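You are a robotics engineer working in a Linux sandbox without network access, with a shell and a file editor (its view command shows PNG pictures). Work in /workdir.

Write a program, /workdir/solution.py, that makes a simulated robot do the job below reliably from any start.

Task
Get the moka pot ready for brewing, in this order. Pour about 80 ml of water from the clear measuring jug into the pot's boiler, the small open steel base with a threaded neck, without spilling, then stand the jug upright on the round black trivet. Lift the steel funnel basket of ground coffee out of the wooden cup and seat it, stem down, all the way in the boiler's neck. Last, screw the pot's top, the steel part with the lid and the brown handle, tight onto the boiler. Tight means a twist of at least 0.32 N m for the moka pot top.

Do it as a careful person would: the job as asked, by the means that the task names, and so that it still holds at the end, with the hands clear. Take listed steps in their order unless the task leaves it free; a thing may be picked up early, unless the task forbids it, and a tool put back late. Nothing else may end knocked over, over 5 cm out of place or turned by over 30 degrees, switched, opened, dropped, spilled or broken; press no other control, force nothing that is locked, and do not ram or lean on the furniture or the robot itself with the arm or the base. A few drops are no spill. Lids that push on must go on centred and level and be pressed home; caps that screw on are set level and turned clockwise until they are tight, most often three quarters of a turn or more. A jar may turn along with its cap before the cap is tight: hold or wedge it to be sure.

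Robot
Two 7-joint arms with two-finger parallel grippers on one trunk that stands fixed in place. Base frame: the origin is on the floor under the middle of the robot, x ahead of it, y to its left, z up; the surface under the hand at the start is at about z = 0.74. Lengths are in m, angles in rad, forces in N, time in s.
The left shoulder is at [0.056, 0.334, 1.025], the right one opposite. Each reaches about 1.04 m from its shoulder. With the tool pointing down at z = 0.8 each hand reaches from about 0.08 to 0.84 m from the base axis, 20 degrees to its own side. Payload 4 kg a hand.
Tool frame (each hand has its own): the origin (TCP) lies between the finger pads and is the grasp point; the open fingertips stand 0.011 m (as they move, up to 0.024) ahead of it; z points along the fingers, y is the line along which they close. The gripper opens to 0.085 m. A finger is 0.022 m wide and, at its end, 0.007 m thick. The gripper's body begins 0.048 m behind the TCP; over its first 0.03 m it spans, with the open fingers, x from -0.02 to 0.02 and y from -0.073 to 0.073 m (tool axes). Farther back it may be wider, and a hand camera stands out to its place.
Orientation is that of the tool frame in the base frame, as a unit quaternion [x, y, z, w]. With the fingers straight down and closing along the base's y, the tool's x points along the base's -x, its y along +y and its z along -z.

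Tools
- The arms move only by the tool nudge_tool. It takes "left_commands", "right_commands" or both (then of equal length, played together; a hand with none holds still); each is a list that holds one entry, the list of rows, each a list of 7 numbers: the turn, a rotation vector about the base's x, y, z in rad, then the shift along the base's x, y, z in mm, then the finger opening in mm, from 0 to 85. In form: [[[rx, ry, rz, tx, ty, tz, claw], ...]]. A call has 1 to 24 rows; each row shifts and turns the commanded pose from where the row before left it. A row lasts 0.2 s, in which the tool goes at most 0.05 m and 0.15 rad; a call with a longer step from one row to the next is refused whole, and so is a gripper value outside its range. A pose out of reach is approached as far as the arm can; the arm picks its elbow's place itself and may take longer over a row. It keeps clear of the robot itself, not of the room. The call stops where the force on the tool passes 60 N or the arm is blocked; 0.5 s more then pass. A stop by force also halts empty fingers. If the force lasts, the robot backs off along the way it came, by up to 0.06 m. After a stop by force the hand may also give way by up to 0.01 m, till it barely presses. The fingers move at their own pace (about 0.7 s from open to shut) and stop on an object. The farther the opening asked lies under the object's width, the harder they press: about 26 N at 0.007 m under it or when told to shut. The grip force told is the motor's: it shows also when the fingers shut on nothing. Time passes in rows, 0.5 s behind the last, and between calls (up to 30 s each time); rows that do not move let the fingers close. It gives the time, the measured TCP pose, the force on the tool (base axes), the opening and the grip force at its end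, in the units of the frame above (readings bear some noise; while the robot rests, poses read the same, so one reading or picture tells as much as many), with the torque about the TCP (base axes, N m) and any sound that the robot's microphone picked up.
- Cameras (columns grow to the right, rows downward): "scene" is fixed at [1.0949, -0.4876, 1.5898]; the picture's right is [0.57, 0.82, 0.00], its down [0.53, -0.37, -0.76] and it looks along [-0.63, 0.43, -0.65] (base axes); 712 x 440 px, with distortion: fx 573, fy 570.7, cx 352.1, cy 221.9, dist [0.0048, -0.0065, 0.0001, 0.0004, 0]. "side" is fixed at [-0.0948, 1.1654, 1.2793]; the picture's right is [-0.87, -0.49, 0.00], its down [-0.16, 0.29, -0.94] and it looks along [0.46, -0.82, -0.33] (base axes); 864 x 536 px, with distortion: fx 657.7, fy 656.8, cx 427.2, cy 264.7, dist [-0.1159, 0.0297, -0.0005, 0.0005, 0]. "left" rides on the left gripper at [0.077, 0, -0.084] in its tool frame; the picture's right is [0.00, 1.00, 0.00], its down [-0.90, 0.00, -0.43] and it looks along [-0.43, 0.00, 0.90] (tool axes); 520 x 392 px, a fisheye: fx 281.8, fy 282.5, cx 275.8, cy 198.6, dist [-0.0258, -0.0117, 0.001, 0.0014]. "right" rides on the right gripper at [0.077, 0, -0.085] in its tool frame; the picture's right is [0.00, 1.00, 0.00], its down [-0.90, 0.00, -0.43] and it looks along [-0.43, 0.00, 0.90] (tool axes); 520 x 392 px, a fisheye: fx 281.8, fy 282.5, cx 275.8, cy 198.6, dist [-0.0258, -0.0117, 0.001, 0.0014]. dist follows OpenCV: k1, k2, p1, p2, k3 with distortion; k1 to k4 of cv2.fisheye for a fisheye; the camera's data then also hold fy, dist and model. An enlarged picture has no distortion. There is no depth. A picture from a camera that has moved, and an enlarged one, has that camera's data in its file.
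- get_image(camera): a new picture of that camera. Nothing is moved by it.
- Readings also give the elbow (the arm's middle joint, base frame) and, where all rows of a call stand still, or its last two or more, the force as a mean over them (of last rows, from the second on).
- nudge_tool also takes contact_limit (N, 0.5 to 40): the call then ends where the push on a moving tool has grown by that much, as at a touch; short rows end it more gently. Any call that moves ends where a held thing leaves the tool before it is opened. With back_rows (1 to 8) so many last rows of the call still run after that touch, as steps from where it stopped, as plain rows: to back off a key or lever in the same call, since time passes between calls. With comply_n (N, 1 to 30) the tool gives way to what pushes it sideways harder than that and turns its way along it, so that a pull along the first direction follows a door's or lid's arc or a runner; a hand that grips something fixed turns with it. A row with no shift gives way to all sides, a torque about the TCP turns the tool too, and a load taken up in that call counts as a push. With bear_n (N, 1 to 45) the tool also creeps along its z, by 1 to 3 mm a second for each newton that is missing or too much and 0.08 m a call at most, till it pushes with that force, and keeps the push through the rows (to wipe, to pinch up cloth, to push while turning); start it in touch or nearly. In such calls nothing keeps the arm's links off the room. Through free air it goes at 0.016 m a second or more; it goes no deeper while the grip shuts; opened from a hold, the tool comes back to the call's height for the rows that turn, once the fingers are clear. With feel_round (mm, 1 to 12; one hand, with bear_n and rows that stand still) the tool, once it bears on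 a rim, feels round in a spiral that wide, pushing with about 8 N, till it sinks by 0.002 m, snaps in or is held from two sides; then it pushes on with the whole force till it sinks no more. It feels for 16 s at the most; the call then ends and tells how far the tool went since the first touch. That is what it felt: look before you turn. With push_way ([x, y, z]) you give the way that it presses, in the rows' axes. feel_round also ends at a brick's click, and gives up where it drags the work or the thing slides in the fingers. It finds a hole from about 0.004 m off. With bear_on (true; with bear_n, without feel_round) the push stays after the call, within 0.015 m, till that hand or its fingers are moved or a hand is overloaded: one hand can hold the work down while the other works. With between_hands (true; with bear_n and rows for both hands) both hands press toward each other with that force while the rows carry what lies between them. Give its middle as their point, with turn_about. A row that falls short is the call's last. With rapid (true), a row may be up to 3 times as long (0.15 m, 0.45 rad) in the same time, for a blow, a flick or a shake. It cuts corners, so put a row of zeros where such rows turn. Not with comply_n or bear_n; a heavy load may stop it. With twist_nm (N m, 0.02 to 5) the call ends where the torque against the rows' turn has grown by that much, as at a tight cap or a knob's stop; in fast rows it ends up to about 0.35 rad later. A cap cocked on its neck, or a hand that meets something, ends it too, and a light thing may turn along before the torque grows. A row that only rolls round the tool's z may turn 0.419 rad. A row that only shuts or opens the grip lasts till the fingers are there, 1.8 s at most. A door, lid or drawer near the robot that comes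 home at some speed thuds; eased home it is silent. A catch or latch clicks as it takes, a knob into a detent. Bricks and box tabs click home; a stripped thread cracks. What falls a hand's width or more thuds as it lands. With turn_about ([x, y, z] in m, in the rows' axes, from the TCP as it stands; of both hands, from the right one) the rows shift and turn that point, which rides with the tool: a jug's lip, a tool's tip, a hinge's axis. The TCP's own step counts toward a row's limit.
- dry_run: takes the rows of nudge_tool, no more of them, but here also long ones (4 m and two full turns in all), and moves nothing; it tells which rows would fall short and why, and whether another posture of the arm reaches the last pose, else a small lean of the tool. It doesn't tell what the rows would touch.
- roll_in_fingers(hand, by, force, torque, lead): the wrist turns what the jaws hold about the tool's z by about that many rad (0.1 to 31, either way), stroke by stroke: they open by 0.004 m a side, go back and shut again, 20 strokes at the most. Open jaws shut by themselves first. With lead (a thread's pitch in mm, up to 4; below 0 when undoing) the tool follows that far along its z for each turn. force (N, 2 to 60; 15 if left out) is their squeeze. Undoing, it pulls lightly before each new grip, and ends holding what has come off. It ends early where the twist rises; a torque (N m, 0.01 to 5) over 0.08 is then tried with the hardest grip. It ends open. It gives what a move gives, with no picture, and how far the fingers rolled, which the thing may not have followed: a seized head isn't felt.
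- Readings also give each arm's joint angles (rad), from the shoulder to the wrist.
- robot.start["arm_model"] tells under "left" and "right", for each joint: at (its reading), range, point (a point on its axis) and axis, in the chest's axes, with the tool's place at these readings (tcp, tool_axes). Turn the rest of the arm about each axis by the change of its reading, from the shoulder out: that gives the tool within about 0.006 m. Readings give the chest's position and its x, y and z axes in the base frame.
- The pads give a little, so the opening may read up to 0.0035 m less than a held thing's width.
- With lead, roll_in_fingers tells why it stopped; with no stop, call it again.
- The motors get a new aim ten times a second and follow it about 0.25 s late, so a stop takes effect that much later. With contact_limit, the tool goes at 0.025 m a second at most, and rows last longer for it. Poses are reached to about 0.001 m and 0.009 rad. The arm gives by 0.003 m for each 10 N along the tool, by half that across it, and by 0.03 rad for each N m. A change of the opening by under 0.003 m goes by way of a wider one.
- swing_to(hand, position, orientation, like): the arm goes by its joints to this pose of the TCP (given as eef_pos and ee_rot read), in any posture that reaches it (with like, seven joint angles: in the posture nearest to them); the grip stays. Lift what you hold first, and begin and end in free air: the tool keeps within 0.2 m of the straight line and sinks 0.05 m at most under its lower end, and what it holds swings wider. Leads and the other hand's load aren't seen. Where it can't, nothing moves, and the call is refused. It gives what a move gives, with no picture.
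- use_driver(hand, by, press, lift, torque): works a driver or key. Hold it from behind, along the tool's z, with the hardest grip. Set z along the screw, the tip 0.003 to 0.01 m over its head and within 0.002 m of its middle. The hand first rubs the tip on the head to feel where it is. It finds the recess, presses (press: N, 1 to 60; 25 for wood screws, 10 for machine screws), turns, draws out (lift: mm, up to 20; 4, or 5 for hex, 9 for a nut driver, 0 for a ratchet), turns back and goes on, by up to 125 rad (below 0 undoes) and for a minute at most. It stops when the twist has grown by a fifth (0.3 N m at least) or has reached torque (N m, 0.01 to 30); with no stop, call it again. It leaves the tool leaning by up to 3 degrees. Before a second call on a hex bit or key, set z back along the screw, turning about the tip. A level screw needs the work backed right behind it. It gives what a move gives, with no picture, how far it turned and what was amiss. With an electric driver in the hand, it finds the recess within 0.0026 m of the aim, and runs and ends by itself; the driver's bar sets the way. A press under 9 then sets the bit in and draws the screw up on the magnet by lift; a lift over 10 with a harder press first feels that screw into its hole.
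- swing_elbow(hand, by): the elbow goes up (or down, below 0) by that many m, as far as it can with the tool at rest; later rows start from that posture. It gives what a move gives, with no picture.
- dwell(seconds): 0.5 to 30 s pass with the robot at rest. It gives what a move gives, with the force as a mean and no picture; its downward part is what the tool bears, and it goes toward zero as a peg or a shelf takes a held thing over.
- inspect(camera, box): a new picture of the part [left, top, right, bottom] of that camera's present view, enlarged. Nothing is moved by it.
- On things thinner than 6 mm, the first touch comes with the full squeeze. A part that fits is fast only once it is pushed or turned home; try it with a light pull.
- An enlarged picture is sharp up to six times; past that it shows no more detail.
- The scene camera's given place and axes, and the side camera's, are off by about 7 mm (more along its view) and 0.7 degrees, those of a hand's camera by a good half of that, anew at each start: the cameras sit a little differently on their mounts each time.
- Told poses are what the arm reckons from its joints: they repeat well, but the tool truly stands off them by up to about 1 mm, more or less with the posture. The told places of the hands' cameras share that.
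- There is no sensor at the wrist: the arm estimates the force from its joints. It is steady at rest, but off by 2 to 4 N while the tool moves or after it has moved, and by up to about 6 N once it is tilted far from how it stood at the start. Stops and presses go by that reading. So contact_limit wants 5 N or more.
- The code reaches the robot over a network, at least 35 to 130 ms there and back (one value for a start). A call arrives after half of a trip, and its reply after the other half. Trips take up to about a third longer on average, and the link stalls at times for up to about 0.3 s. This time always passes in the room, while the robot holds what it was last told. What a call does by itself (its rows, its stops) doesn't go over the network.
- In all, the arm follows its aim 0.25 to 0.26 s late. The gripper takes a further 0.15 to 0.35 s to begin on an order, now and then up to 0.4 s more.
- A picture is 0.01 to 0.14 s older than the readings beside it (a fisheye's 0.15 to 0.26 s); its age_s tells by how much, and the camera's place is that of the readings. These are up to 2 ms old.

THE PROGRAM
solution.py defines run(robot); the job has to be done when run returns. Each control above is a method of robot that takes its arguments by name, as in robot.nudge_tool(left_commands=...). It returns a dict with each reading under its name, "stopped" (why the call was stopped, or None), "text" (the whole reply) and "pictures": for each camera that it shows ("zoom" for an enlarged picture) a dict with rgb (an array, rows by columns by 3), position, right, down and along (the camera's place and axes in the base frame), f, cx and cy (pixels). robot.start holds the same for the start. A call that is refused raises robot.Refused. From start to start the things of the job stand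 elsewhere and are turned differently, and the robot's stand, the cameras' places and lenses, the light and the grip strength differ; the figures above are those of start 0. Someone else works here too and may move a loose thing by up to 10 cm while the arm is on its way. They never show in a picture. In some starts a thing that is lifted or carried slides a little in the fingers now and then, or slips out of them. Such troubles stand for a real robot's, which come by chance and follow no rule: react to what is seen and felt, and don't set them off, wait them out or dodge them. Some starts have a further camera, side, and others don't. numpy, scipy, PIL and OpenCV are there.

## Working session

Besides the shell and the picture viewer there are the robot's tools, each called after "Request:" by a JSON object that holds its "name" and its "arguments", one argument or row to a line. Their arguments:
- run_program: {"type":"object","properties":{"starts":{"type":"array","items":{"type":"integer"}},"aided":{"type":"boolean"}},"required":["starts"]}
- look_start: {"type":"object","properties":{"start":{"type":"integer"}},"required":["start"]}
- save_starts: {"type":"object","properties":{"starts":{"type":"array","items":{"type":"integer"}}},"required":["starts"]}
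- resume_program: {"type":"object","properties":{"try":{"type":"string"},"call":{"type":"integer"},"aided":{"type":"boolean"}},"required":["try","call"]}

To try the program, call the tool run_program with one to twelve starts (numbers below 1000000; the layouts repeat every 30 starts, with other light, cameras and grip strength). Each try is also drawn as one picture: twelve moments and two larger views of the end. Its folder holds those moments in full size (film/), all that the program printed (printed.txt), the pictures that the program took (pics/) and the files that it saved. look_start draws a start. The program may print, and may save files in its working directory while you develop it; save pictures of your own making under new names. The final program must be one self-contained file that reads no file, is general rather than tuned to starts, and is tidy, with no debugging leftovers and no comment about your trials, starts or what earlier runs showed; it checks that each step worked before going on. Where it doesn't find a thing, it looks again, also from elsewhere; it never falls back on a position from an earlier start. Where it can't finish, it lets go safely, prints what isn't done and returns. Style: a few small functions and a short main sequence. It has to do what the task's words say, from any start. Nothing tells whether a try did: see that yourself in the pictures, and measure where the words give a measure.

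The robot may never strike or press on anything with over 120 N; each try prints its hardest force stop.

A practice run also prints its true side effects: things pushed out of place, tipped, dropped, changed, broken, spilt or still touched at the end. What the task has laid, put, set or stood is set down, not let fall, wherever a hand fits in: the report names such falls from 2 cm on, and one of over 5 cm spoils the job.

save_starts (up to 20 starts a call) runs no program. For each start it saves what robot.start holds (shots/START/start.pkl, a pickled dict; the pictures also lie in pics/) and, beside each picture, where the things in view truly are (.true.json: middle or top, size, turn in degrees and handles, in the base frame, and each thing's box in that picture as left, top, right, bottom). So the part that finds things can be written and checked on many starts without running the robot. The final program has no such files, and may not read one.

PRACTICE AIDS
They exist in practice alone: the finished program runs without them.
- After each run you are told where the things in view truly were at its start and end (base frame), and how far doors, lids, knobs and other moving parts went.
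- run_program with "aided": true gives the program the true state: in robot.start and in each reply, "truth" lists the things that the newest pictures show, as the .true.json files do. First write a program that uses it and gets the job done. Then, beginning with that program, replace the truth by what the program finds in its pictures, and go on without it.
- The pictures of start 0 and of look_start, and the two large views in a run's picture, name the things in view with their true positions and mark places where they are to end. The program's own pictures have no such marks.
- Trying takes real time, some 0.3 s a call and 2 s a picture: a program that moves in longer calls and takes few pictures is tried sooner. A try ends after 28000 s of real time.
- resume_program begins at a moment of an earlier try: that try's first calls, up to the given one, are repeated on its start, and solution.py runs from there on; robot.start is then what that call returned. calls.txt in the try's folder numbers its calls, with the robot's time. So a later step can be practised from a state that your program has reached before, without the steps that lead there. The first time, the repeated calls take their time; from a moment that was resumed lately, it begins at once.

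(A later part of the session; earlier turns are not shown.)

```bash
cd /workdir && cat src/b_vision.py src/d_find.py
```

```text
# ---------------------------------------------------------------- pictures

EYE = np.array([0.077, 0.0, -0.0845])       # a hand camera's place and line of sight, tool frame
GAZE = np.array([-0.4307, 0.0, 0.9025])
DROOP = math.atan2(-GAZE[0], GAZE[2])


class View:
    """A hand camera's picture as brightness and warmth (red against blue), read at points in space."""

    def __init__(self, picture, tool, mount=Pose()):
        axes = np.array([picture["right"], picture["down"], picture["along"]]).T
        self.picture, self.tool = picture, tool
        self.told = tool.inverse() @ Pose(picture["position"], Rotation.from_matrix(axes).as_matrix())
        self.pose = tool @ self.told @ mount
        rgb = picture["rgb"].astype(np.float32) + 6
        self.layers = np.dstack([np.log(rgb.mean(2)), (rgb[..., 0] - rgb[..., 2]) / rgb.sum(2)])

    def pixels(self, points):
        lens = self.picture
        x, y, z = np.moveaxis((self.pose.inverse() @ points).astype(np.float32), -1, 0)
        if lens.get("model") == "fisheye":
            off = np.hypot(x, y) + 1e-9
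            angle = np.arctan2(off, z)
            scale = angle * np.polyval([*lens["dist"][::-1], 1], angle ** 2) / off
        else:
            scale = 1 / np.maximum(z, 1e-3)
        return lens["cx"] + lens["f"] * x * scale, lens["cy"] + lens.get("fy", lens["f"]) * y * scale

    def reader(self, near, grain):
        """A function from points to (brightness, warmth), smoothed to the grain; NaN outside."""
        layers = cv2.GaussianBlur(self.layers, (0, 0),
                                  max(0.3, 0.4 * grain * self.picture["f"] / norm(near - self.pose.p)))

        def read(points):
            u, v = (np.atleast_2d(a).astype(np.float32) for a in self.pixels(points))
            return np.moveaxis(cv2.remap(layers, u, v, cv2.INTER_LINEAR, borderValue=(np.nan, np.nan)), -1, 0)
        return read


def ring(radius, z=0.0, count=32):
    angles = np.linspace(-math.pi, math.pi, count, endpoint=False)
    radii = radius(angles) if callable(radius) else radius
    return np.stack([radii * np.cos(angles), radii * np.sin(angles), np.full(count, z)], -1)


def sure(lead, scale):
    """How clearly, from -1 to 1, the leads of each candidate are above zero."""
    return np.nan_to_num(np.tanh(lead / scale)).mean(-1)


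def rate(views, match, base, offsets, grain, pivot=(0, 0, 0)):
    """How well the pictures match a thing at each offset (shift, turn about the pivot) from base."""
    scores = np.zeros(len(offsets))
    for view in views:
        read = view.reader(base.p, grain)
        for first in range(0, len(offsets), 4000):
            part = offsets[first:first + 4000]
            turns = (base.R @ spin(part[:, 3:])).transpose(0, 2, 1)
            places = (base @ (part[:, :3] + pivot))[:, None]
            scores[first:first + 4000] += match(lambda points: read((points - pivot) @ turns + places), grain)
    return scores / len(views)


def lattice(counts, steps):
    axes = [np.arange(-count, count + 1) * step for count, step in zip(counts, steps)]
    return np.stack(np.meshgrid(*axes, indexing="ij"), -1).reshape(-1, 6)


def fit(views, match, base, spans, grain=0.002, lever=0.05, pivot=(0, 0, 0), drag=(0, 0)):
    """The best matching pose about the spans (x, y, z, turns) round base, and its score less drag * (shift, turn)."""
    spans, best, pivot = np.array(spans, float), np.zeros(6), np.array(pivot, float)
    units = np.array([1, 1, 1, 1 / lever, 1 / lever, 1 / lever])
    counts, step = np.ceil(spans / (grain * units)), grain
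    for _ in range(12):
        offsets = best + lattice(counts, step * units)
        scores = (rate(views, match, base, offsets, max(step, 0.0006), pivot)
                  - norm(offsets.reshape(-1, 2, 3), axis=2) @ drag)
        moved, best = np.abs((offsets[scores.argmax()] - best) / units).max(), offsets[scores.argmax()]
        if moved < (counts.max() - 0.5) * step:
            step /= 2
        if step < 0.0001:
            break
        counts = (spans > 0) * 2
    return base @ Pose.putting(pivot, best[:3] + pivot, spin(best[3:])), scores.max()


def true_mount(views, necks):
    """How a camera sits off its told pose, from where it saw the boiler's neck in several views."""
    rays = [view.pose.inverse() @ neck for view, neck in zip(views, necks)]

    def misfit(guess):
        mount, neck = Pose(guess[:3], spin(guess[3:6])), [*guess[6:], TABLE + BOILER_HEIGHT]
        misses = [np.cross((view.tool @ view.told @ mount).inverse() @ neck, ray / norm(ray))
                  for view, ray in zip(views, rays)]
        return np.r_[np.ravel(misses) / 0.0005, guess[:3] / 0.003, guess[3:6] / 0.006]
    result = least_squares(misfit, np.r_[np.zeros(6), necks[0][:2]], x_scale=0.001)
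    return Pose(result.x[:3], spin(result.x[3:6])), np.abs(result.fun[:-6]).max() * 0.0005


# ---------------------------------------------------------------- the things and how they look
# Each match takes `see` (points in the thing's frame -> brightness, warmth) and the grain in metres.

TABLE, NEAR_EDGE = 0.74, 0.27         # the table's height, and the least x at which a thing is well on it
NECK_RADIUS, BOILER_HEIGHT = 0.026, 0.0615
TRIVET_RADIUS, TRIVET_HEIGHT = 0.072, 0.014
LID_RADIUS, LID_HEIGHT = 0.0408, 0.092
FLANGE_RADII = (0.0244, 0.0274)
CUP_RADIUS, CUP_HEIGHT = 0.035, 0.076
STANDING = Pose([0.011, 0, 0.012], tipped(0, deg(13)))      # the funnel's flange from the cup's mouth: on the rim,
LYING = Pose([0.0165, 0, -0.0065], tipped(0, deg(54)))      # and fallen over inside
JUG_HEIGHT = 0.145
WATER_RADIUS = 0.034


def match_neck(see, grain):
    """The boiler's bright rim round its darker inside; origin in the middle of the rim."""
    return sure(see(ring(NECK_RADIUS + grain))[0] - see(ring(NECK_RADIUS - grain))[0], 0.9)


def match_near_neck(see, grain):
    """From close above: the half of the rim that faces x, whose dark top ends at the bright thread."""
    inner, outer = (see(ring(0.0275 + side * grain, 0, 48)[13:36])[0] for side in (-1, 1))
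    return sure(outer - inner, 0.9)


def match_boiler(see, grain):
    inside, shoulder = see(ring(0.014, 0, 12)), see(ring(0.032, -0.016, 12))
    table = see(ring(0.06, -BOILER_HEIGHT, 12))
    return (3 * match_neck(see, grain) + sure(table[1] - inside[1], 0.06)
            + sure(shoulder[0] - inside[0], 0.5) + sure(table[0] - inside[0] + 0.2, 0.3)) / 6


def match_trivet(see, grain):
    """A colourless slatted disc on the wood; origin in the middle of its top."""
    edge, table = (see(ring(TRIVET_RADIUS + side * (grain + 0.001), -0.003)) for side in (-1, 1))
    slats = see(ring(0.045))
    return np.minimum(sure(table[1] - edge[1] + 0.1 * (table[0] - edge[0]), 0.08),
                      0.6 + 0.4 * sure(0.1 - slats[1], 0.04))


def match_lid(see, grain):
    """A round steel lid; origin in the middle of its edge."""
    inner, outer = see(ring(LID_RADIUS - grain)), see(ring(LID_RADIUS + grain))
    return sure(np.abs(inner[0] - outer[0]) + 3 * (outer[1] - inner[1]), 0.6)


def match_top(see, grain):
    knob, steel = see(ring(0.0065, 0.024, 16)), see(ring(0.029, 0.003, 16))
    return (2 * match_lid(see, grain) + sure(knob[1] - steel[1], 0.08) + sure(0.07 - steel[1], 0.04)) / 4


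def match_held_top(see, grain):
    """The lid and its dark knob as the camera of the hand that holds it sees them, x toward that camera."""
    inner, outer = (see(ring(0.0092 + side * grain, 0, 16) @ tipped(0, deg(56)).T + 0.0225 * UP) for side in (-1, 1))
    return (2 * match_lid(see, grain) + sure(outer[0] - inner[0], 0.4)) / 3


def match_top_handle(see, grain):
    """The top's steel arm and brown handle along its x, the spout opposite."""
    def stands_out(points, aside):
        points = np.array(points)
        return see(points), (see(points + [0, aside, 0]) + see(points - [0, aside, 0])) / 2
    arm, beside_arm = stands_out([[x, 0, -0.001] for x in (0.044, 0.047, 0.05, 0.053)], 0.009)
    grip, beside_grip = stands_out([[x, 0, -0.004] for x in (0.06, 0.063, 0.066, 0.069)], 0.013)
    spout, beside_spout = stands_out([[x, 0, -0.003] for x in (-0.043, -0.045)], 0.02)
    return (sure(beside_arm[1] - arm[1], 0.1) + sure(0.07 - arm[1], 0.04) + sure(grip[1] - 0.07, 0.04)
            + sure(grip[1] - beside_grip[1], 0.1) + sure(beside_spout[0] - spout[0], 0.5)) / 5


def match_jar(see, grain):
    """A jar's plain bright lid; origin in the middle of its top."""
    inner, outer, middle = see(ring(0.042 - grain)), see(ring(0.046 + grain)), see(ring(0.02))
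    return np.minimum(sure(inner[0] - outer[0], 0.3), sure(0.05 - middle[1], 0.03))


def match_funnel(see, grain):
    """A steel flange round brown grounds; origin in the middle of the flange."""
    low, high = FLANGE_RADII
    inset = min(grain, (high - low) / 2)
    within, inner, outer, beyond = (see(ring(r, 0, 40)) for r in (low - grain, low + inset, high - inset, high + grain))
    grounds = see(ring(0.014, 0, 40))
    edges = (2 * sure(inner[0] - within[0], 0.7) + sure(np.abs(outer[0] - beyond[0]), 0.5)) / 3
    return np.minimum(edges, sure(grounds[1] - inner[1] - 0.08, 0.05))


def match_lying_funnel(see, grain):
    """The cup's rim round its shaded inside, and the raised half of the flange; origin in the cup's mouth."""
    within, flange = (np.tensordot([1, -3], see(LYING @ -ring(FLANGE_RADII[0] + more, 0, 60)[17:44]), 1)
                      for more in (-grain, min(grain, 0.0015)))
    shade, rim = (see(ring(CUP_RADIUS + side * grain))[0] for side in (-1, 1))
    return (sure(flange - within, 0.7) + sure(rim - shade, 0.4)) / 2


def jug_rim(grow, spout=0.0125):
    return ring(lambda a: 0.0592 + grow + spout * np.exp(-np.abs(a / 0.27) ** 1.5), JUG_HEIGHT - 0.001, 64)


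def match_rim(see, grain, spout=0.0125):
    """The jug's rim, a dark and colourless line; origin under the jug's axis, x toward the spout."""
    wide = 0.0012 + 1.5 * grain
    line, inner, outer = (np.tensordot([1, 3], see(jug_rim(grow, spout)), 1) for grow in (0, -wide, wide))
    return sure(np.minimum(inner, outer) - line, 0.3)


def match_held_rim(see, grain):
    """The rim from low behind: a dark line at the back, and further on the edge of the paler glass."""
    wide, forward = 0.0012 + 1.5 * grain, ring(1.0, 0, 64)[:, :1]
    line, inner, outer = (see(jug_rim(grow) + (0.001 + grow * forward) * UP) for grow in (0, -wide, wide))
    dark = np.minimum(*(np.tensordot([1, 3], beside - line, 1) for beside in (inner, outer)))
    return sure(np.where(forward[:, 0] < -0.5, dark, inner[0] - line[0] + 3 * (outer[1] - inner[1])), 0.4)


def match_jug(see, grain):
    water, table = see(ring(0.044, 0.033, 16)), see(ring(0.064, 0.033, 16))
    return (2 * match_rim(see, grain, 0) + sure(table[1] - water[1], 0.08)) / 3


def water_level(view, neck):
    """The water's height over the table, from its far edge against the boiler's dark wall; 0 where none shows."""
    eye, heights = view.pose.p, np.arange(0.004, 0.046, 0.00025)
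    arc = ring(WATER_RADIUS, 0, 160)[50:111] @ tipped(bearing(neck - eye)).T
    edges = at_height(neck, TABLE) + arc + heights[:, None, None] * UP
    in_mouth = eye + (edges - eye) * (neck[2] - eye[2]) / (edges[..., 2:] - eye[2])
    hidden = norm(in_mouth - neck, axis=-1) > NECK_RADIUS - 0.0015
    profile = np.ma.median(np.ma.array(view.reader(neck, 0.0006)(edges)[0], mask=hidden), axis=1).filled(np.nan)
    steps = np.nan_to_num(np.correlate(profile, np.repeat([0.1, 0, -0.1], [10, 1, 10]), "valid"))
    return heights[steps.argmax() + 10] if steps.max() > 0.3 and steps.argmax() > 2 else 0.0


# ---------------------------------------------------------------- finding things

def settle_jug(view, pose):
    pose, _ = fit([view], partial(match_rim, spout=0), pose, [0.008, 0.008, 0.006, 0, 0, 0])
    pose, _ = fit([view], match_rim, pose, [0.002, 0.002, 0.002, 0, 0, math.pi], lever=0.07)
    return fit([view], match_rim, pose, [0.002, 0.002, 0.002, 0, 0, 0.05], 0.001, 0.07)


def settle_top(view, pose):
    return fit([view], match_top_handle, pose, [0, 0, 0, 0, 0, math.pi])[0], rate(
        [view], match_top, pose, np.zeros((1, 6)), 0.001)[0]


def settle_funnel(view, pose, sunk=0.0):
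    rough, _ = fit([view], match_funnel, pose, [0.006, 0.006, sunk, 0.3, 0.3, 0], 0.003, 0.02, drag=(0, 0.3))
    return fit([view], match_funnel, rough, [0.002, 0.002, sunk / 3, 0.1, 0.1, 0], 0.001, 0.02)


# match, height of the thing's origin, radius of a picture of it, least score in a wide and in a near view, finer fit
Kind = namedtuple("Kind", "match height size hint enough settle", defaults=[None])
KINDS = {
    "jug": Kind(match_jug, TABLE, 0.1, 0.22, 0.36, settle_jug),
    "boiler": Kind(match_boiler, TABLE + BOILER_HEIGHT, 0.05, 0.3, 0.45),
    "trivet": Kind(match_trivet, TABLE + TRIVET_HEIGHT, 0.1, 0.42, 0.5),
    "funnel": Kind(match_funnel, TABLE + 0.088, 0.055, 0.18, 0.5, settle_funnel),
    "top": Kind(match_top, TABLE + LID_HEIGHT, 0.085, 0.39, 0.55, settle_top),
    "jar": Kind(match_jar, TABLE + 0.131, 0.07, 0.6, 0.55),
}
PILLARS = {                                  # x, y, top, radius in each thing's frame
    "jug": [[0, 0, JUG_HEIGHT, 0.061], [0.05, 0, JUG_HEIGHT, 0.023], [-0.085, 0, 0.14, 0.017]],
    "boiler": [[0, 0, 0, 0.04]], "funnel": [[0, 0, 0.008, 0.048]], "jar": [[0, 0, 0, 0.05]],
    "top": [[0, 0, 0.032, 0.045], [0.06, 0, 0, 0.02]], "trivet": [[0, 0, 0, TRIVET_RADIUS]],
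}
STATIONS = [                                 # hand, camera's x and y, the fingers' lean
    ("right", 0.33, -0.28, 22), ("left", 0.33, 0.26, 22), ("left", 0.62, 0.16, 32), ("right", 0.52, -0.2, 25),
    ("right", 0.3, -0.48, 15), ("left", 0.32, 0.46, 15), ("left", 0.4, 0.06, 15), ("right", 0.68, -0.05, 32)]


class Bench:
    """The two arms, and where the things were last seen."""

    def __init__(self, robot):
        self.robot, self.left, self.right = robot, Arm(robot, "left"), Arm(robot, "right")
        self.places, self.kinds, self.lost = {}, dict(KINDS), {"jug", "boiler", "trivet", "funnel", "top"}
        self.vain_searches = 0
        self.doubted = np.zeros(3)                       # the place that a last look did not bear out
        self.poured_to = deg(52)                         # the jug's tilt up to which nothing more runs out
        self.screwer, self.turned = None, 0.0            # the hand that screws the top on, and how far it has
        self.twists = []                                 # the twist that it has felt on the way

    def pillars(self, *but):
        return [[*self.places[name] @ part[:3], part[3]] for name, parts in PILLARS.items()
                if name in self.places and name not in but for part in parts]

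    def confirm(self, arm, name, place):
        """Fit the thing in an enlarged picture of the place; says whether it is there."""
        kind = self.kinds[name]
        view = arm.look(place + UP * JUG_HEIGHT * (name == "jug"), kind.size)
        pose, score = fit([view], kind.match, Pose(place), [0.02, 0.02, 0, 0, 0, 0])
        if kind.settle:
            pose, score = kind.settle(view, pose)
        if score < kind.enough or abs(pose.p[2] - place[2]) > 0.015:
            return False
        self.places[name] = pose
        self.lost.discard(name)
        return True

    def scan(self, arm, view, name, middle, reach):
        """Try the likeliest spots of a wide view, within the reach (x, y) of the middle."""
        kind = self.kinds[name]
        offsets = lattice(np.r_[np.array(reach) / 0.004, np.zeros(4)].round(), [0.004] * 6)
        base = Pose(at_height(middle, kind.height))
        scores = rate([view], kind.match, base, offsets, 0.003)
        for _ in range(3):
            best = offsets[scores.argmax()]
            if scores.max() > kind.hint and self.confirm(arm, name, base @ best[:3]):
                return True
            scores[norm(offsets - best, axis=1) < 0.04] = -1
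        return False

    def survey(self):
        """Look over the table with the free hands, from one station after another, till nothing is missing."""
        for side, x, y, lean in STATIONS:
            arm = getattr(self, side)
            if self.lost and not arm.holding:
                arm.fly(Pose.putting(EYE, [x, y, 1.3], pointing(0, deg(lean))), floor=1.15)
                view = arm.look()
                for name in sorted(self.lost):
                    self.scan(arm, view, name, [x + 0.13, y], [0.24, 0.4])
        for arm in (self.left, self.right):
            if not arm.holding:
                arm.rest()
        self.vain_searches = self.vain_searches + 1 if self.lost else 0
        if self.lost:
            raise Setback("could not find the " + " or the ".join(sorted(self.lost)))

    def refind(self, arm, name):
        """Find a thing where it was or near there; returns how far it has moved."""
        before = self.places[name].p
        last = at_height(before, self.kinds[name].height)
        if not (self.confirm(arm, name, last) or self.scan(arm, arm.look(), name, last, [0.14, 0.14])):
            self.lost.add(name)
            raise Setback(f"lost sight of the {name}")
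        return norm(self.places[name].p - before)

    def bring(self, arm, goal, short=0.0):
        """Take an empty hand to the goal high up, a loaded one to it or short of it by a low way that is clear."""
        if not arm.holding:
            return arm.fly(goal)
        pillars, low = [*self.pillars(arm.holding), *TRUNK], min(arm.pose.p[2], goal.p[2])

        def cost(choice):
            way = arm.route(goal, *choice)
            loads, places = [pose @ arm.held for pose in way], [pose.p for pose in (arm.pose, *way, goal)]
            length, overhang = norm(np.diff(places, axis=0), axis=1).sum(), NEAR_EDGE - min(load.p[0] for load in loads)
            return (arm.burden(way) + 12 * choice[0] + 3 * length + 30 * max(0, overhang)
                    + crowding(way, BALLS["hand"], pillars, sum) + crowding(loads, BALLS[arm.holding], pillars, sum))
        choice = min(((low + lift, bow) for lift in (0, 0.025, 0.05, 0.08, 0.12, 0.17, 0.23)
                      for bow in (0, -0.12, 0.12, -0.25, 0.25, -0.45, 0.45)), key=cost)
        if not short:
            return arm.fly(goal, *choice, step=0.024, turn=0.08)
        stops = [pose for pose in arm.route(goal, *choice) if norm((pose.p - goal.p)[:2]) > short]
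        if stops:
            self.bring(arm, stops[-1])

    def close_in(self, arm, name, plan):
        """Go to the lookout that the plan gives for the thing's place, till the thing is seen to have stayed."""
        for _ in range(4):
            self.bring(arm, plan(self.places[name]))
            if self.refind(arm, name) < 0.02:
                return self.places[name]
        raise Setback(f"the {name} keeps moving")

    def make_sure(self, arm, name):
        """A last look, past whatever is in the way by now, that the thing is still where it was."""
        kind, place = self.kinds[name], self.places[name]
        seen, score = fit([arm.look(place.p, kind.size)], kind.match, place, [0.012, 0.012, 0, 0, 0, 0])
        if (score < 0.25 or norm(seen.p - place.p) > 0.008) and norm(self.doubted - place.p) > 0.005:
            self.doubted = place.p
            raise Setback(f"the {name} seems to have been moved")

    def note(self, name, pose, looks_like=None):
        """Keep where a thing has been put, and what it looks like there."""
        self.places[name] = pose
        self.kinds[name] = (looks_like or self.kinds[name])._replace(height=pose.p[2])

    def true_up_camera(self, arm):
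        """Find how the hand's camera really sits by looking at the boiler from all round."""
        views, necks = [], []
        for twist, distance, aside in ((-100, 0.27, 20), (-60, 0.42, 0), (0, 0.27, -20), (60, 0.42, -20),
                                       (100, 0.27, 20), (40, 0.3, 0)):
            neck = self.places["boiler"].p
            sight = spin([deg(aside), 0, 0]) @ spin([0, deg(8), 0]) @ GAZE
            facing = pointing(bearing(neck - arm.shoulder) + deg(twist), deg(20))
            leans = [deg(lean) * heading(deg(way)) for lean in (0, 12, 24) for way in range(0, 360, 45)]
            arm.fly(min((viewpoint(neck, distance, spin(lean) @ facing, sight) for lean in leans),
                        key=lambda pose: arm.burden([pose], self.pillars())), floor=0.98)
            view = arm.look(neck, 0.05)
            pose, score = fit([view], match_neck, Pose(neck), [0.016, 0.016, 0.004, 0, 0, 0])
            if score > 0.4:
                views, necks = views + [view], necks + [pose.p]
            elif self.refind(arm, "boiler") > 0.02:
                raise Setback("the boiler has moved")
        mount, miss = true_mount(views, necks) if len(views) > 4 else (None, math.inf)
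        if miss > 0.002:
            raise Setback(f"the {arm.side} camera's views of the boiler do not agree")
        arm.mount = mount
        self.refind(arm, "boiler")
        arm.rest()
```

```bash
cd /workdir && cat src/f_pot.py
```

```text
# ---------------------------------------------------------------- the funnel

TIP_EDGE = np.array([-0.011, 0, 0.0204])        # the lower edge of slanting fingertips, tool frame
ON_PADS = TIP_EDGE + [0.0076, 0, -0.0076]       # where they pinch the flange: as far in as the cup's rim allows
ON_TIPS = np.array([-0.005, 0, 0.018])          # where they pinch only its lip
FUNNEL_CLEAR = TABLE + 0.146                    # the flange's height at which the stem passes over the cup's rim
SEATED = 0.002 * UP                             # the flange over the neck's edge


def slant_burden(bench, pose, lift):
    """The cost of a slanting tool pose at the cup, which wants the wrist well bent, and of a lift from there."""
    arm = bench.right
    return arm.burden([pose, pose + UP * lift], bench.pillars("funnel")) + 6 * max(0, 0.55 + arm.posture(pose)[5])


def funnel_grasp(bench, funnel):
    """A pinch across the flange, so slanting that the camera can tell how the funnel tilts in it."""
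    def cost(grasp):
        over, askew, along = funnel.R[:, 2] @ grasp.R
        off_slant = abs(math.atan2(over, -along) - deg(66))
        return slant_burden(bench, grasp, 0.07) + 12 * abs(askew) + 8 * max(0, off_slant - deg(7))
    return min((Pose.putting(ON_PADS, funnel.p, pointing(way, deg(lean)))
                for way in np.radians(np.arange(-32, 150, 4)) for lean in (50, 60, 70, 78)), key=cost)


def lip_grasp(bench, cup):
    """A slanting pinch on the raised lip of the funnel that lies in the cup."""
    plans = []
    for angles in product(range(-45, 46, 15), (-90, 90), (40, 50, 60), range(-30, 31, 15)):
        off_top, side, slant, cant = np.radians(angles)
        R = tipped(off_top + side) @ spin([cant, 0, 0]) @ pointing(0, slant)
        grasp = cup @ LYING @ Pose.putting(ON_TIPS, -FLANGE_RADII[1] * heading(off_top), R)
        plans.append((slant_burden(bench, grasp, 0.03) + 0.3 * crowding([grasp], BALLS["hand"][2:], [[*cup.p, 0.04]])
                      + off_top ** 2 + 4 * cant ** 2 + 4 * (slant - 0.8) ** 2, grasp))
    return min(plans, key=lambda plan: plan[0])[1]


def stand_funnel_up(bench):
    """If the funnel has fallen over in its cup, lift it by its lip and lean it on the cup's rim again."""
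    arm, mouth = bench.right, Pose(at_height(bench.places["funnel"].p, TABLE + CUP_HEIGHT))
    cup, score = fit([arm.look(mouth.p, 0.07)], match_lying_funnel, mouth, [0.026, 0.026, 0, 0, 0, math.pi], lever=0.02)
    if score < 0.5:
        return
    bench.lost.discard("funnel")
    grasp, lying = lip_grasp(bench, cup), cup @ LYING
    arm.opening = 18.0
    arm.fly(grasp + 0.025 * lying.R[:, 2], floor=0.9, step=0.02)
    arm.go(grasp, step=0.004, contact_limit=12)
    arm.grip(0)
    if 0.002 < arm.width < 0.009:
        arm.held, turns = arm.pose.inverse() @ lying, [Pose(R=tipped(deg(angle))) for angle in range(0, 360, 15)]
        stand = min((arm.placing(cup @ way @ STANDING @ turn) for way in turns for turn in turns),
                    key=lambda pose: slant_burden(bench, pose, 0.025) + 10 * apart(pose, arm.pose))
        arm.move(arm.pose + UP * 0.028, stand + UP * 0.025, step=0.006, turn=0.07)
        arm.move(stand, step=0.003, contact_limit=10)
        bench.places["funnel"] = arm.load()
    arm.let_go(14, arm.pose + UP * 0.05)


def see_funnel(arm, expected):
    seen, score = settle_funnel(arm.look(expected.p, 0.045), expected, 0.006)
    if score < 0.45:
        raise Setback("cannot make out the funnel")
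    return seen


def see_held_funnel(arm):
    arm.check_grip()
    arm.held = arm.pose.inverse() @ see_funnel(arm, arm.load())


def lift_funnel(arm):
    """Raise the funnel straight up till its stem is clear."""
    arm.go(arm.pose + UP * max(0, FUNNEL_CLEAR - arm.load().p[2]), step=0.012)
    see_held_funnel(arm)


def levelled(arm, place, azimuth):
    """The tool pose, fingers toward the azimuth, that has the held funnel upright at the place."""
    return arm.placing(Pose(place, tipped(azimuth - bearing(arm.held.R[0] + arm.held.R[2]))))


def take_funnel(bench):
    arm = bench.right
    arm.opening, arm.wrist_flipped = 64.0, True

    def lookout(funnel):
        grasp = funnel_grasp(bench, funnel)
        return grasp + (0.07 * UP - 0.04 * grasp.R[:, 2])
    try:
        funnel = bench.close_in(arm, "funnel", lookout)
    except Setback:
        stand_funnel_up(bench)
        raise
    bench.scan(arm, arm.look(), "jar", funnel.p, [0.14, 0.14])
    grasp = funnel_grasp(bench, funnel)
    arm.fly(grasp + UP * 0.025, floor=0.9, step=0.02)
    bench.make_sure(arm, "funnel")
    arm.go(grasp, step=0.004, contact_limit=12)
    arm.shut_on("funnel", funnel)
    lift_funnel(arm)


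def plan_funnel(bench, neck):
    """Which way the fingers are to point at the boiler, and from where the camera sees it past the funnel."""
    arm, pillars = bench.right, bench.pillars("boiler", "funnel")
    eye = arm.held.inverse() @ EYE
    short = 2 * FLANGE_RADII[1] + 0.075 * (norm(eye[:2]) + FLANGE_RADII[1]) / eye[2]

    def lookout(azimuth):
        return levelled(arm, neck.p + 0.075 * UP - short * heading(azimuth), azimuth)

    def cost(azimuth):
        hand = [lookout(azimuth), levelled(arm, neck.p, azimuth)]
        return arm.burden(hand, pillars) + crowding([hand[0] @ arm.held], BALLS["funnel"], pillars) + 0.1 * azimuth
    azimuth = min(np.radians(np.arange(30, 180, 10)), key=cost)
    return azimuth, lookout(azimuth)


def sink_funnel(arm, neck):
    """Lower the funnel till the fingertips are at the neck; says whether it went in without tipping on the rim."""
    for lift in (0.0175, (arm.load().p - arm.pose @ TIP_EDGE)[2] + 0.0025):
        arm.move(arm.pose + (neck + UP * lift - arm.load().p), step=0.002, contact_limit=10)
        see_held_funnel(arm)
        if arm.load().tilt() > deg(3) or arm.load().p[2] > neck[2] + 0.02:
            return False
    return True


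def lower_funnel(arm, neck, azimuth):
    """Lower the funnel into the neck from just above it, moving over a little whenever it catches on the rim."""
    arm.go(levelled(arm, neck + UP * 0.042, azimuth), step=0.005, contact_limit=10)
    see_held_funnel(arm)
    seen, score = fit([arm.look(neck, 0.045)], match_near_neck, Pose(neck, tipped(azimuth + math.pi)),
                      [0.004, 0.004, 0, 0, 0, 0], 0.001)
    neck = seen.p if score > 0.5 else neck
    for count in range(6):
        arm.move(levelled(arm, neck + UP * 0.025, azimuth), step=0.004, contact_limit=10)
        if sink_funnel(arm, neck):
            return
        if arm.load().tilt() > deg(3):          # caught in front or behind, it leans toward the hole
            neck = neck + 0.001 * 0.7 ** count * heading(bearing(arm.load().R[:, 2]))
        else:                                   # caught at a side, it cannot lean
            neck = neck + 0.0007 * (count + 1) * heading(azimuth + math.pi * (count + 0.5))
        arm.move(arm.pose + UP * 0.008, step=0.003)
    raise Setback("the funnel does not go into the boiler's neck")


def insert_funnel(bench):
    """Line the funnel up over the boiler's neck, lower it and let it settle."""
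    arm = bench.right
    if not arm.holding:
        take_funnel(bench)
    boiler = bench.close_in(arm, "boiler", lambda neck: plan_funnel(bench, neck)[1])
    azimuth = plan_funnel(bench, boiler)[0]
    see_held_funnel(arm)
    arm.go(levelled(arm, boiler.p + UP * 0.075, azimuth), step=0.02)
    try:
        lower_funnel(arm, boiler.p, azimuth)
    except Setback:
        if arm.has_grip():          # if not, it has slipped out over the neck, and is looked for there
            raise
    del bench.places["funnel"]
    arm.let_go(66, arm.pose + UP * 0.03)


def seat_funnel(bench):
    """Put the funnel in, see that it is all the way in, and press its flange home with the fingertips if not."""
    if "funnel" in bench.places:
        insert_funnel(bench)
    arm, home = bench.right, bench.places["boiler"] + SEATED
    for _ in range(3):
        arm.go(Pose.putting(TIP_EDGE, home.p + UP * 0.035, arm.pose.R), step=0.01)
        funnel = see_funnel(arm, home + UP * 0.004)
        place = at_height(funnel.p, home.p[2])
        if funnel.p[2] < place[2] + 0.004 and funnel.tilt() < deg(5):
            return bench.note("boiler", Pose(place), KINDS["funnel"]._replace(settle=None))
        if funnel.p[2] > place[2] + 0.011 and funnel.tilt() > deg(12):
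            bench.note("funnel", funnel)
            break
        arm.grip(50)
        arm.move(Pose.putting(TIP_EDGE, place - UP * 0.005, arm.pose.R), step=0.003, contact_limit=10)
    raise Setback("the funnel does not go all the way in")


# ---------------------------------------------------------------- the top

PINCH = Pose([0, 0, -0.016], pointing(0))       # the tool in the frame of the lid, and the lid in the tool's
FOOT = -LID_HEIGHT * UP
LID_SEEN = Pose([0, 0, 0.0008], tipped(0, deg(-1.2)))       # a held lid's dome hides a little of its far edge
SCREWED_HEIGHT = 0.0795                         # the lid over the funnel's flange
STROKE, LEAST_TURN = 2.6, 3.6                   # the last joint's way to either side; the thread binds after more
PRESS, LAST_PRESS, TIGHT = 45.0, 54.0, 0.34     # N, N, and N m more than the free-running thread takes
CLOCKWISE = np.array([0, 0, -0.1, 0, 0, 0])


def over_lid(arm, place, roll=0.0):
    """The tool upright at the pinch on a lid at the place, with the last joint at the roll."""
    return Pose(place, tipped(arm.plane(Pose(place) @ PINCH) + roll)) @ PINCH


def pinch_top(bench, arm):
    """Pinch the top across its lid, clear of the handle and the spout, with room to turn it clockwise."""
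    arm.opening = 85.0

    def grasp(top):
        grasps = [top @ Pose(R=tipped(deg(azimuth))) @ PINCH for azimuth in (0, -20, 20, 180, 160, 200)]
        return min(grasps, key=lambda pose: abs(arm.roll_at(pose) - 1.8) + 1.5 * abs(pose.R[:, 0] @ top.R[:, 1]))

    def lookout(top):
        R, across = grasp(top).R, heading(arm.plane(grasp(top)) - math.pi / 2)
        return min((Pose(top.p + UP * 0.12, spin(deg(lean) * across) @ R) for lean in (0, 15)), key=arm.strain)
    top = bench.close_in(arm, "top", lookout)
    arm.fly(grasp(top) + top.R[:, 2] * 0.05, floor=0.9, step=0.02)
    bench.make_sure(arm, "top")
    arm.go(grasp(top), step=0.004, contact_limit=12)
    arm.shut_on("top", top)


def see_held_top(arm):
    """Note how the top lies in the fingers."""
    arm.check_grip()
    top, lid = arm.load(), arm.pose @ (PINCH + 0.007 * UP)
    view = arm.look(lid.p, 0.06)
    rough, _ = fit([view], match_held_top, lid, [0.006, 0.002, 0.012, 0, 0.45, 0], 0.002, 0.04)
    seen, score = fit([view], match_lid, rough, [0.003, 0.001, 0.004, 0, 0.1, 0], 0.001, 0.04)
    if score < 0.43:
        raise Setback("cannot make out the top in the hand")
    seen = seen @ LID_SEEN @ Pose(R=tipped(bearing(lid.R.T @ top.R[:, 0])))
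    if norm(seen @ FOOT - top @ FOOT) > 0.003:
        arm.held = arm.pose.inverse() @ seen
    if arm.held.p[2] > -0.005 or arm.held.tilt() < deg(168):
        raise Setback("the top has slid far in the fingers")


def take_top(bench, arm):
    pinch_top(bench, arm)
    arm.go(arm.placing(arm.load().upright(at_height(arm.load().p, TABLE + LID_HEIGHT + 0.022))), step=0.006, turn=0.06)
    see_held_top(arm)


def park_top(bench, arm, *other):
    """Stand the top on a free spot of the table near where it is, one that the other hand reaches too."""
    here = arm.load().upright(at_height(arm.load().p, TABLE + LID_HEIGHT))

    def cost(top):
        return (sum(hand.burden([over_lid(hand, top.p)], bench.pillars("top")) for hand in (arm, *other))
                + crowding([top], [[0, 0, -0.045, 0.08]], bench.pillars("top"))
                + 2 * norm(top.p - here.p) + 100 * max(0, NEAR_EDGE - top.p[0]))
    top = min((here + shift for shift in nearby(0.05, 0.1, 0.15, 0.2)), key=cost)
    bench.bring(arm, arm.placing(top + UP * 0.022))
    arm.move(arm.placing(top + UP * -0.015), step=0.003, contact_limit=10)
    arm.move(arm.pose + UP * 0.002)
    bench.note("top", top)
    arm.let_go(85, arm.pose @ Pose(-0.08 * UP))


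def top_lookout(bench, arm, neck):
    """From where, with the top low beside the boiler, the camera sees the funnel in it."""
    pillars, lid = bench.pillars("top"), at_height(neck.p, TABLE + LID_HEIGHT + 0.022)

    def cost(pose):
        return (arm.burden([pose], pillars) + crowding([pose @ arm.held], BALLS["top"], pillars)
                + 2 * norm(pose.p - arm.pose.p) + 0.1 * abs(arm.roll_at(pose) - arm.roll)
                + 30 * max(0, NEAR_EDGE - pose.p[0]))
    besides = [over_lid(arm, lid, roll) @ Pose([-0.055, aside, 0])
               for roll in np.linspace(-0.4, STROKE, 11) for aside in (-0.095, 0.095)]
    return min((arm.placing((pose @ arm.held).upright(at_height(pose.p, lid[2]))) for pose in besides), key=cost)


def set_top_on(bench, arm):
    """Lower the top over the boiler's neck and press it onto the thread; says whether it went on."""
    neck = bench.close_in(arm, "boiler", lambda neck: top_lookout(bench, arm, neck))

    def over(lift):
        return arm.placing(arm.load().upright(neck.p + UP * (LID_HEIGHT + lift)))
    see_held_top(arm)
    arm.go(Pose(at_height(arm.pose.p, over(0.015).p[2]), over(0.015).R), over(0.015), step=0.018)
    see_held_top(arm)
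    touched = arm.move(over(0.012), over(-0.016), step=0.003, contact_limit=10)
    for search in ({}, {"feel_round": 4}) if touched else ():
        arm.send([np.zeros(6)] * 3, bear_n=10, **search)
        see_held_top(arm)
        if abs(arm.load().p[2] - neck.p[2] - SCREWED_HEIGHT - 0.003) < 0.005:
            return True
    arm.move(over(0.02), step=0.01)
    return False


def leave_top_on(bench, arm):
    height = bench.places["boiler"].p[2] + SCREWED_HEIGHT
    bench.note("top", arm.load().upright(at_height(arm.load().p, height)))
    arm.let_go(85, arm.pose + UP * 0.06)


def put_top_on(bench):
    """Set the top on the boiler with the hand that can turn it there, the other one passing it if need be."""
    arm, other = bench.right, bench.left
    if arm.strain(over_lid(arm, bench.places["boiler"].p + UP * LID_HEIGHT)) > 0.88:
        arm, other = other, arm
    if not (arm.holding or other.holding) and arm.strain(over_lid(arm, bench.places["top"].p)) > 0.88:
        take_top(bench, other)
    if other.holding:
        park_top(bench, other, arm)
    other.rest()
    if not arm.holding:
        take_top(bench, arm)
    if not set_top_on(bench, arm):
        park_top(bench, arm)
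        raise Setback("the top does not go onto the boiler's neck")
    bench.screwer, bench.turned, bench.twists = arm, 0.0, []
    if arm.pose.tilt() < deg(178.5):
        leave_top_on(bench, arm)


def stroke(bench, arm):
    """Turn the top clockwise as far as the wrist goes, pressing the boiler onto the table; says whether it binds."""
    while arm.roll > 0.2 - STROKE:
        start = arm.pose
        arm.send([CLOCKWISE] * 4, bear_n=PRESS if bench.turned > 1.2 else 15)
        bench.turned += wrap(bearing(start.R[:, 0]) - bearing(arm.pose.R[:, 0]))
        bench.twists.append(arm.torque[2])
        arm.check_grip()
        if len(bench.twists) > 5 and np.mean(bench.twists[-3:]) - np.median(bench.twists[:-3][:12]) > TIGHT:
            return True
    return False


def screw_top(bench):
    if not bench.screwer:
        put_top_on(bench)
    arm = bench.screwer
    for _ in range(4):
        if not arm.holding:
            pinch_top(bench, arm)
        bound = stroke(bench, arm)
        if bound and bench.turned < LEAST_TURN:
            arm.send([-CLOCKWISE] * int(10 * bench.turned), bear_n=10)
            arm.go(arm.pose + UP * 0.04, step=0.005)
            bench.screwer = None
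            raise Setback("the top has gone on askew")
        if bound:
            arm.send([[0, 0, 0, 0, 0, -np.clip((LAST_PRESS - arm.force[2]) * 0.3, 0, 3.5)], *[CLOCKWISE] * 3])
        leave_top_on(bench, arm)
        if bound:
            return
    raise Setback("the top does not come tight")


# ---------------------------------------------------------------- the job

def put_down(bench, arm):
    """Leave what the hand holds where it is safe."""
    if arm.holding == "jug":
        park_jug(bench, arm)
    elif arm.holding == "funnel":
        home = arm.placing(bench.places["funnel"])
        bench.bring(arm, home + UP * 0.07)
        arm.move(home, step=0.003, contact_limit=10)
        arm.let_go(66, arm.pose + UP * 0.07)
    elif arm.holding == "top":
        (leave_top_on if bench.screwer else park_top)(bench, arm)


def recover(bench, arm):
    """After a setback: put down what the hand no longer holds well, and lift an empty hand off its work."""
    if arm.holding and not arm.has_grip():
        arm.holding = None
    if arm.holding:
        try:
            {"jug": see_held_jug, "funnel": lift_funnel, "top": see_held_top}[arm.holding](arm)
        except Setback:
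            put_down(bench, arm)
    if not arm.holding:
        arm.let_go(85, Pose(at_height(arm.pose.p, max(arm.pose.p[2], 0.95)), arm.pose.R))


def attempt(bench, step, tries=8):
    """Do a step, looking for what is missing and beginning anew after a setback; says whether it is done."""
    for count in range(tries):
        try:
            for arm in (bench.left, bench.right) if count else ():
                recover(bench, arm)
            if bench.lost:
                bench.survey()
            step(bench)
            return True
        except (Setback, bench.robot.Refused) as setback:
            print("Setback:", setback)
        if bench.vain_searches > 2:
            break
    return False


def leave(bench, arm):
    """Let go safely and take the hand out of the way."""
    for _ in range(3):
        try:
            recover(bench, arm)
            put_down(bench, arm)
            return arm.rest()
        except (Setback, bench.robot.Refused) as setback:
            print("Setback:", setback)


STEPS = [
    ("checking the left camera", lambda bench: bench.true_up_camera(bench.left)),
    ("checking the right camera", lambda bench: bench.true_up_camera(bench.right)),
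    ("pouring the water", pour_water),
    ("standing the jug on the trivet", stand_jug),
    ("seating the funnel in the boiler", seat_funnel),
    ("screwing the top on", screw_top),
]


def run(robot):
    bench, steps = Bench(robot), list(STEPS)
    while steps and attempt(bench, steps[0][1]):
        steps.pop(0)
    for arm in (bench.left, bench.right):
        leave(bench, arm)
    print("Not done: " + ", ".join(name for name, _ in steps) if steps else "The moka pot is ready.")
```

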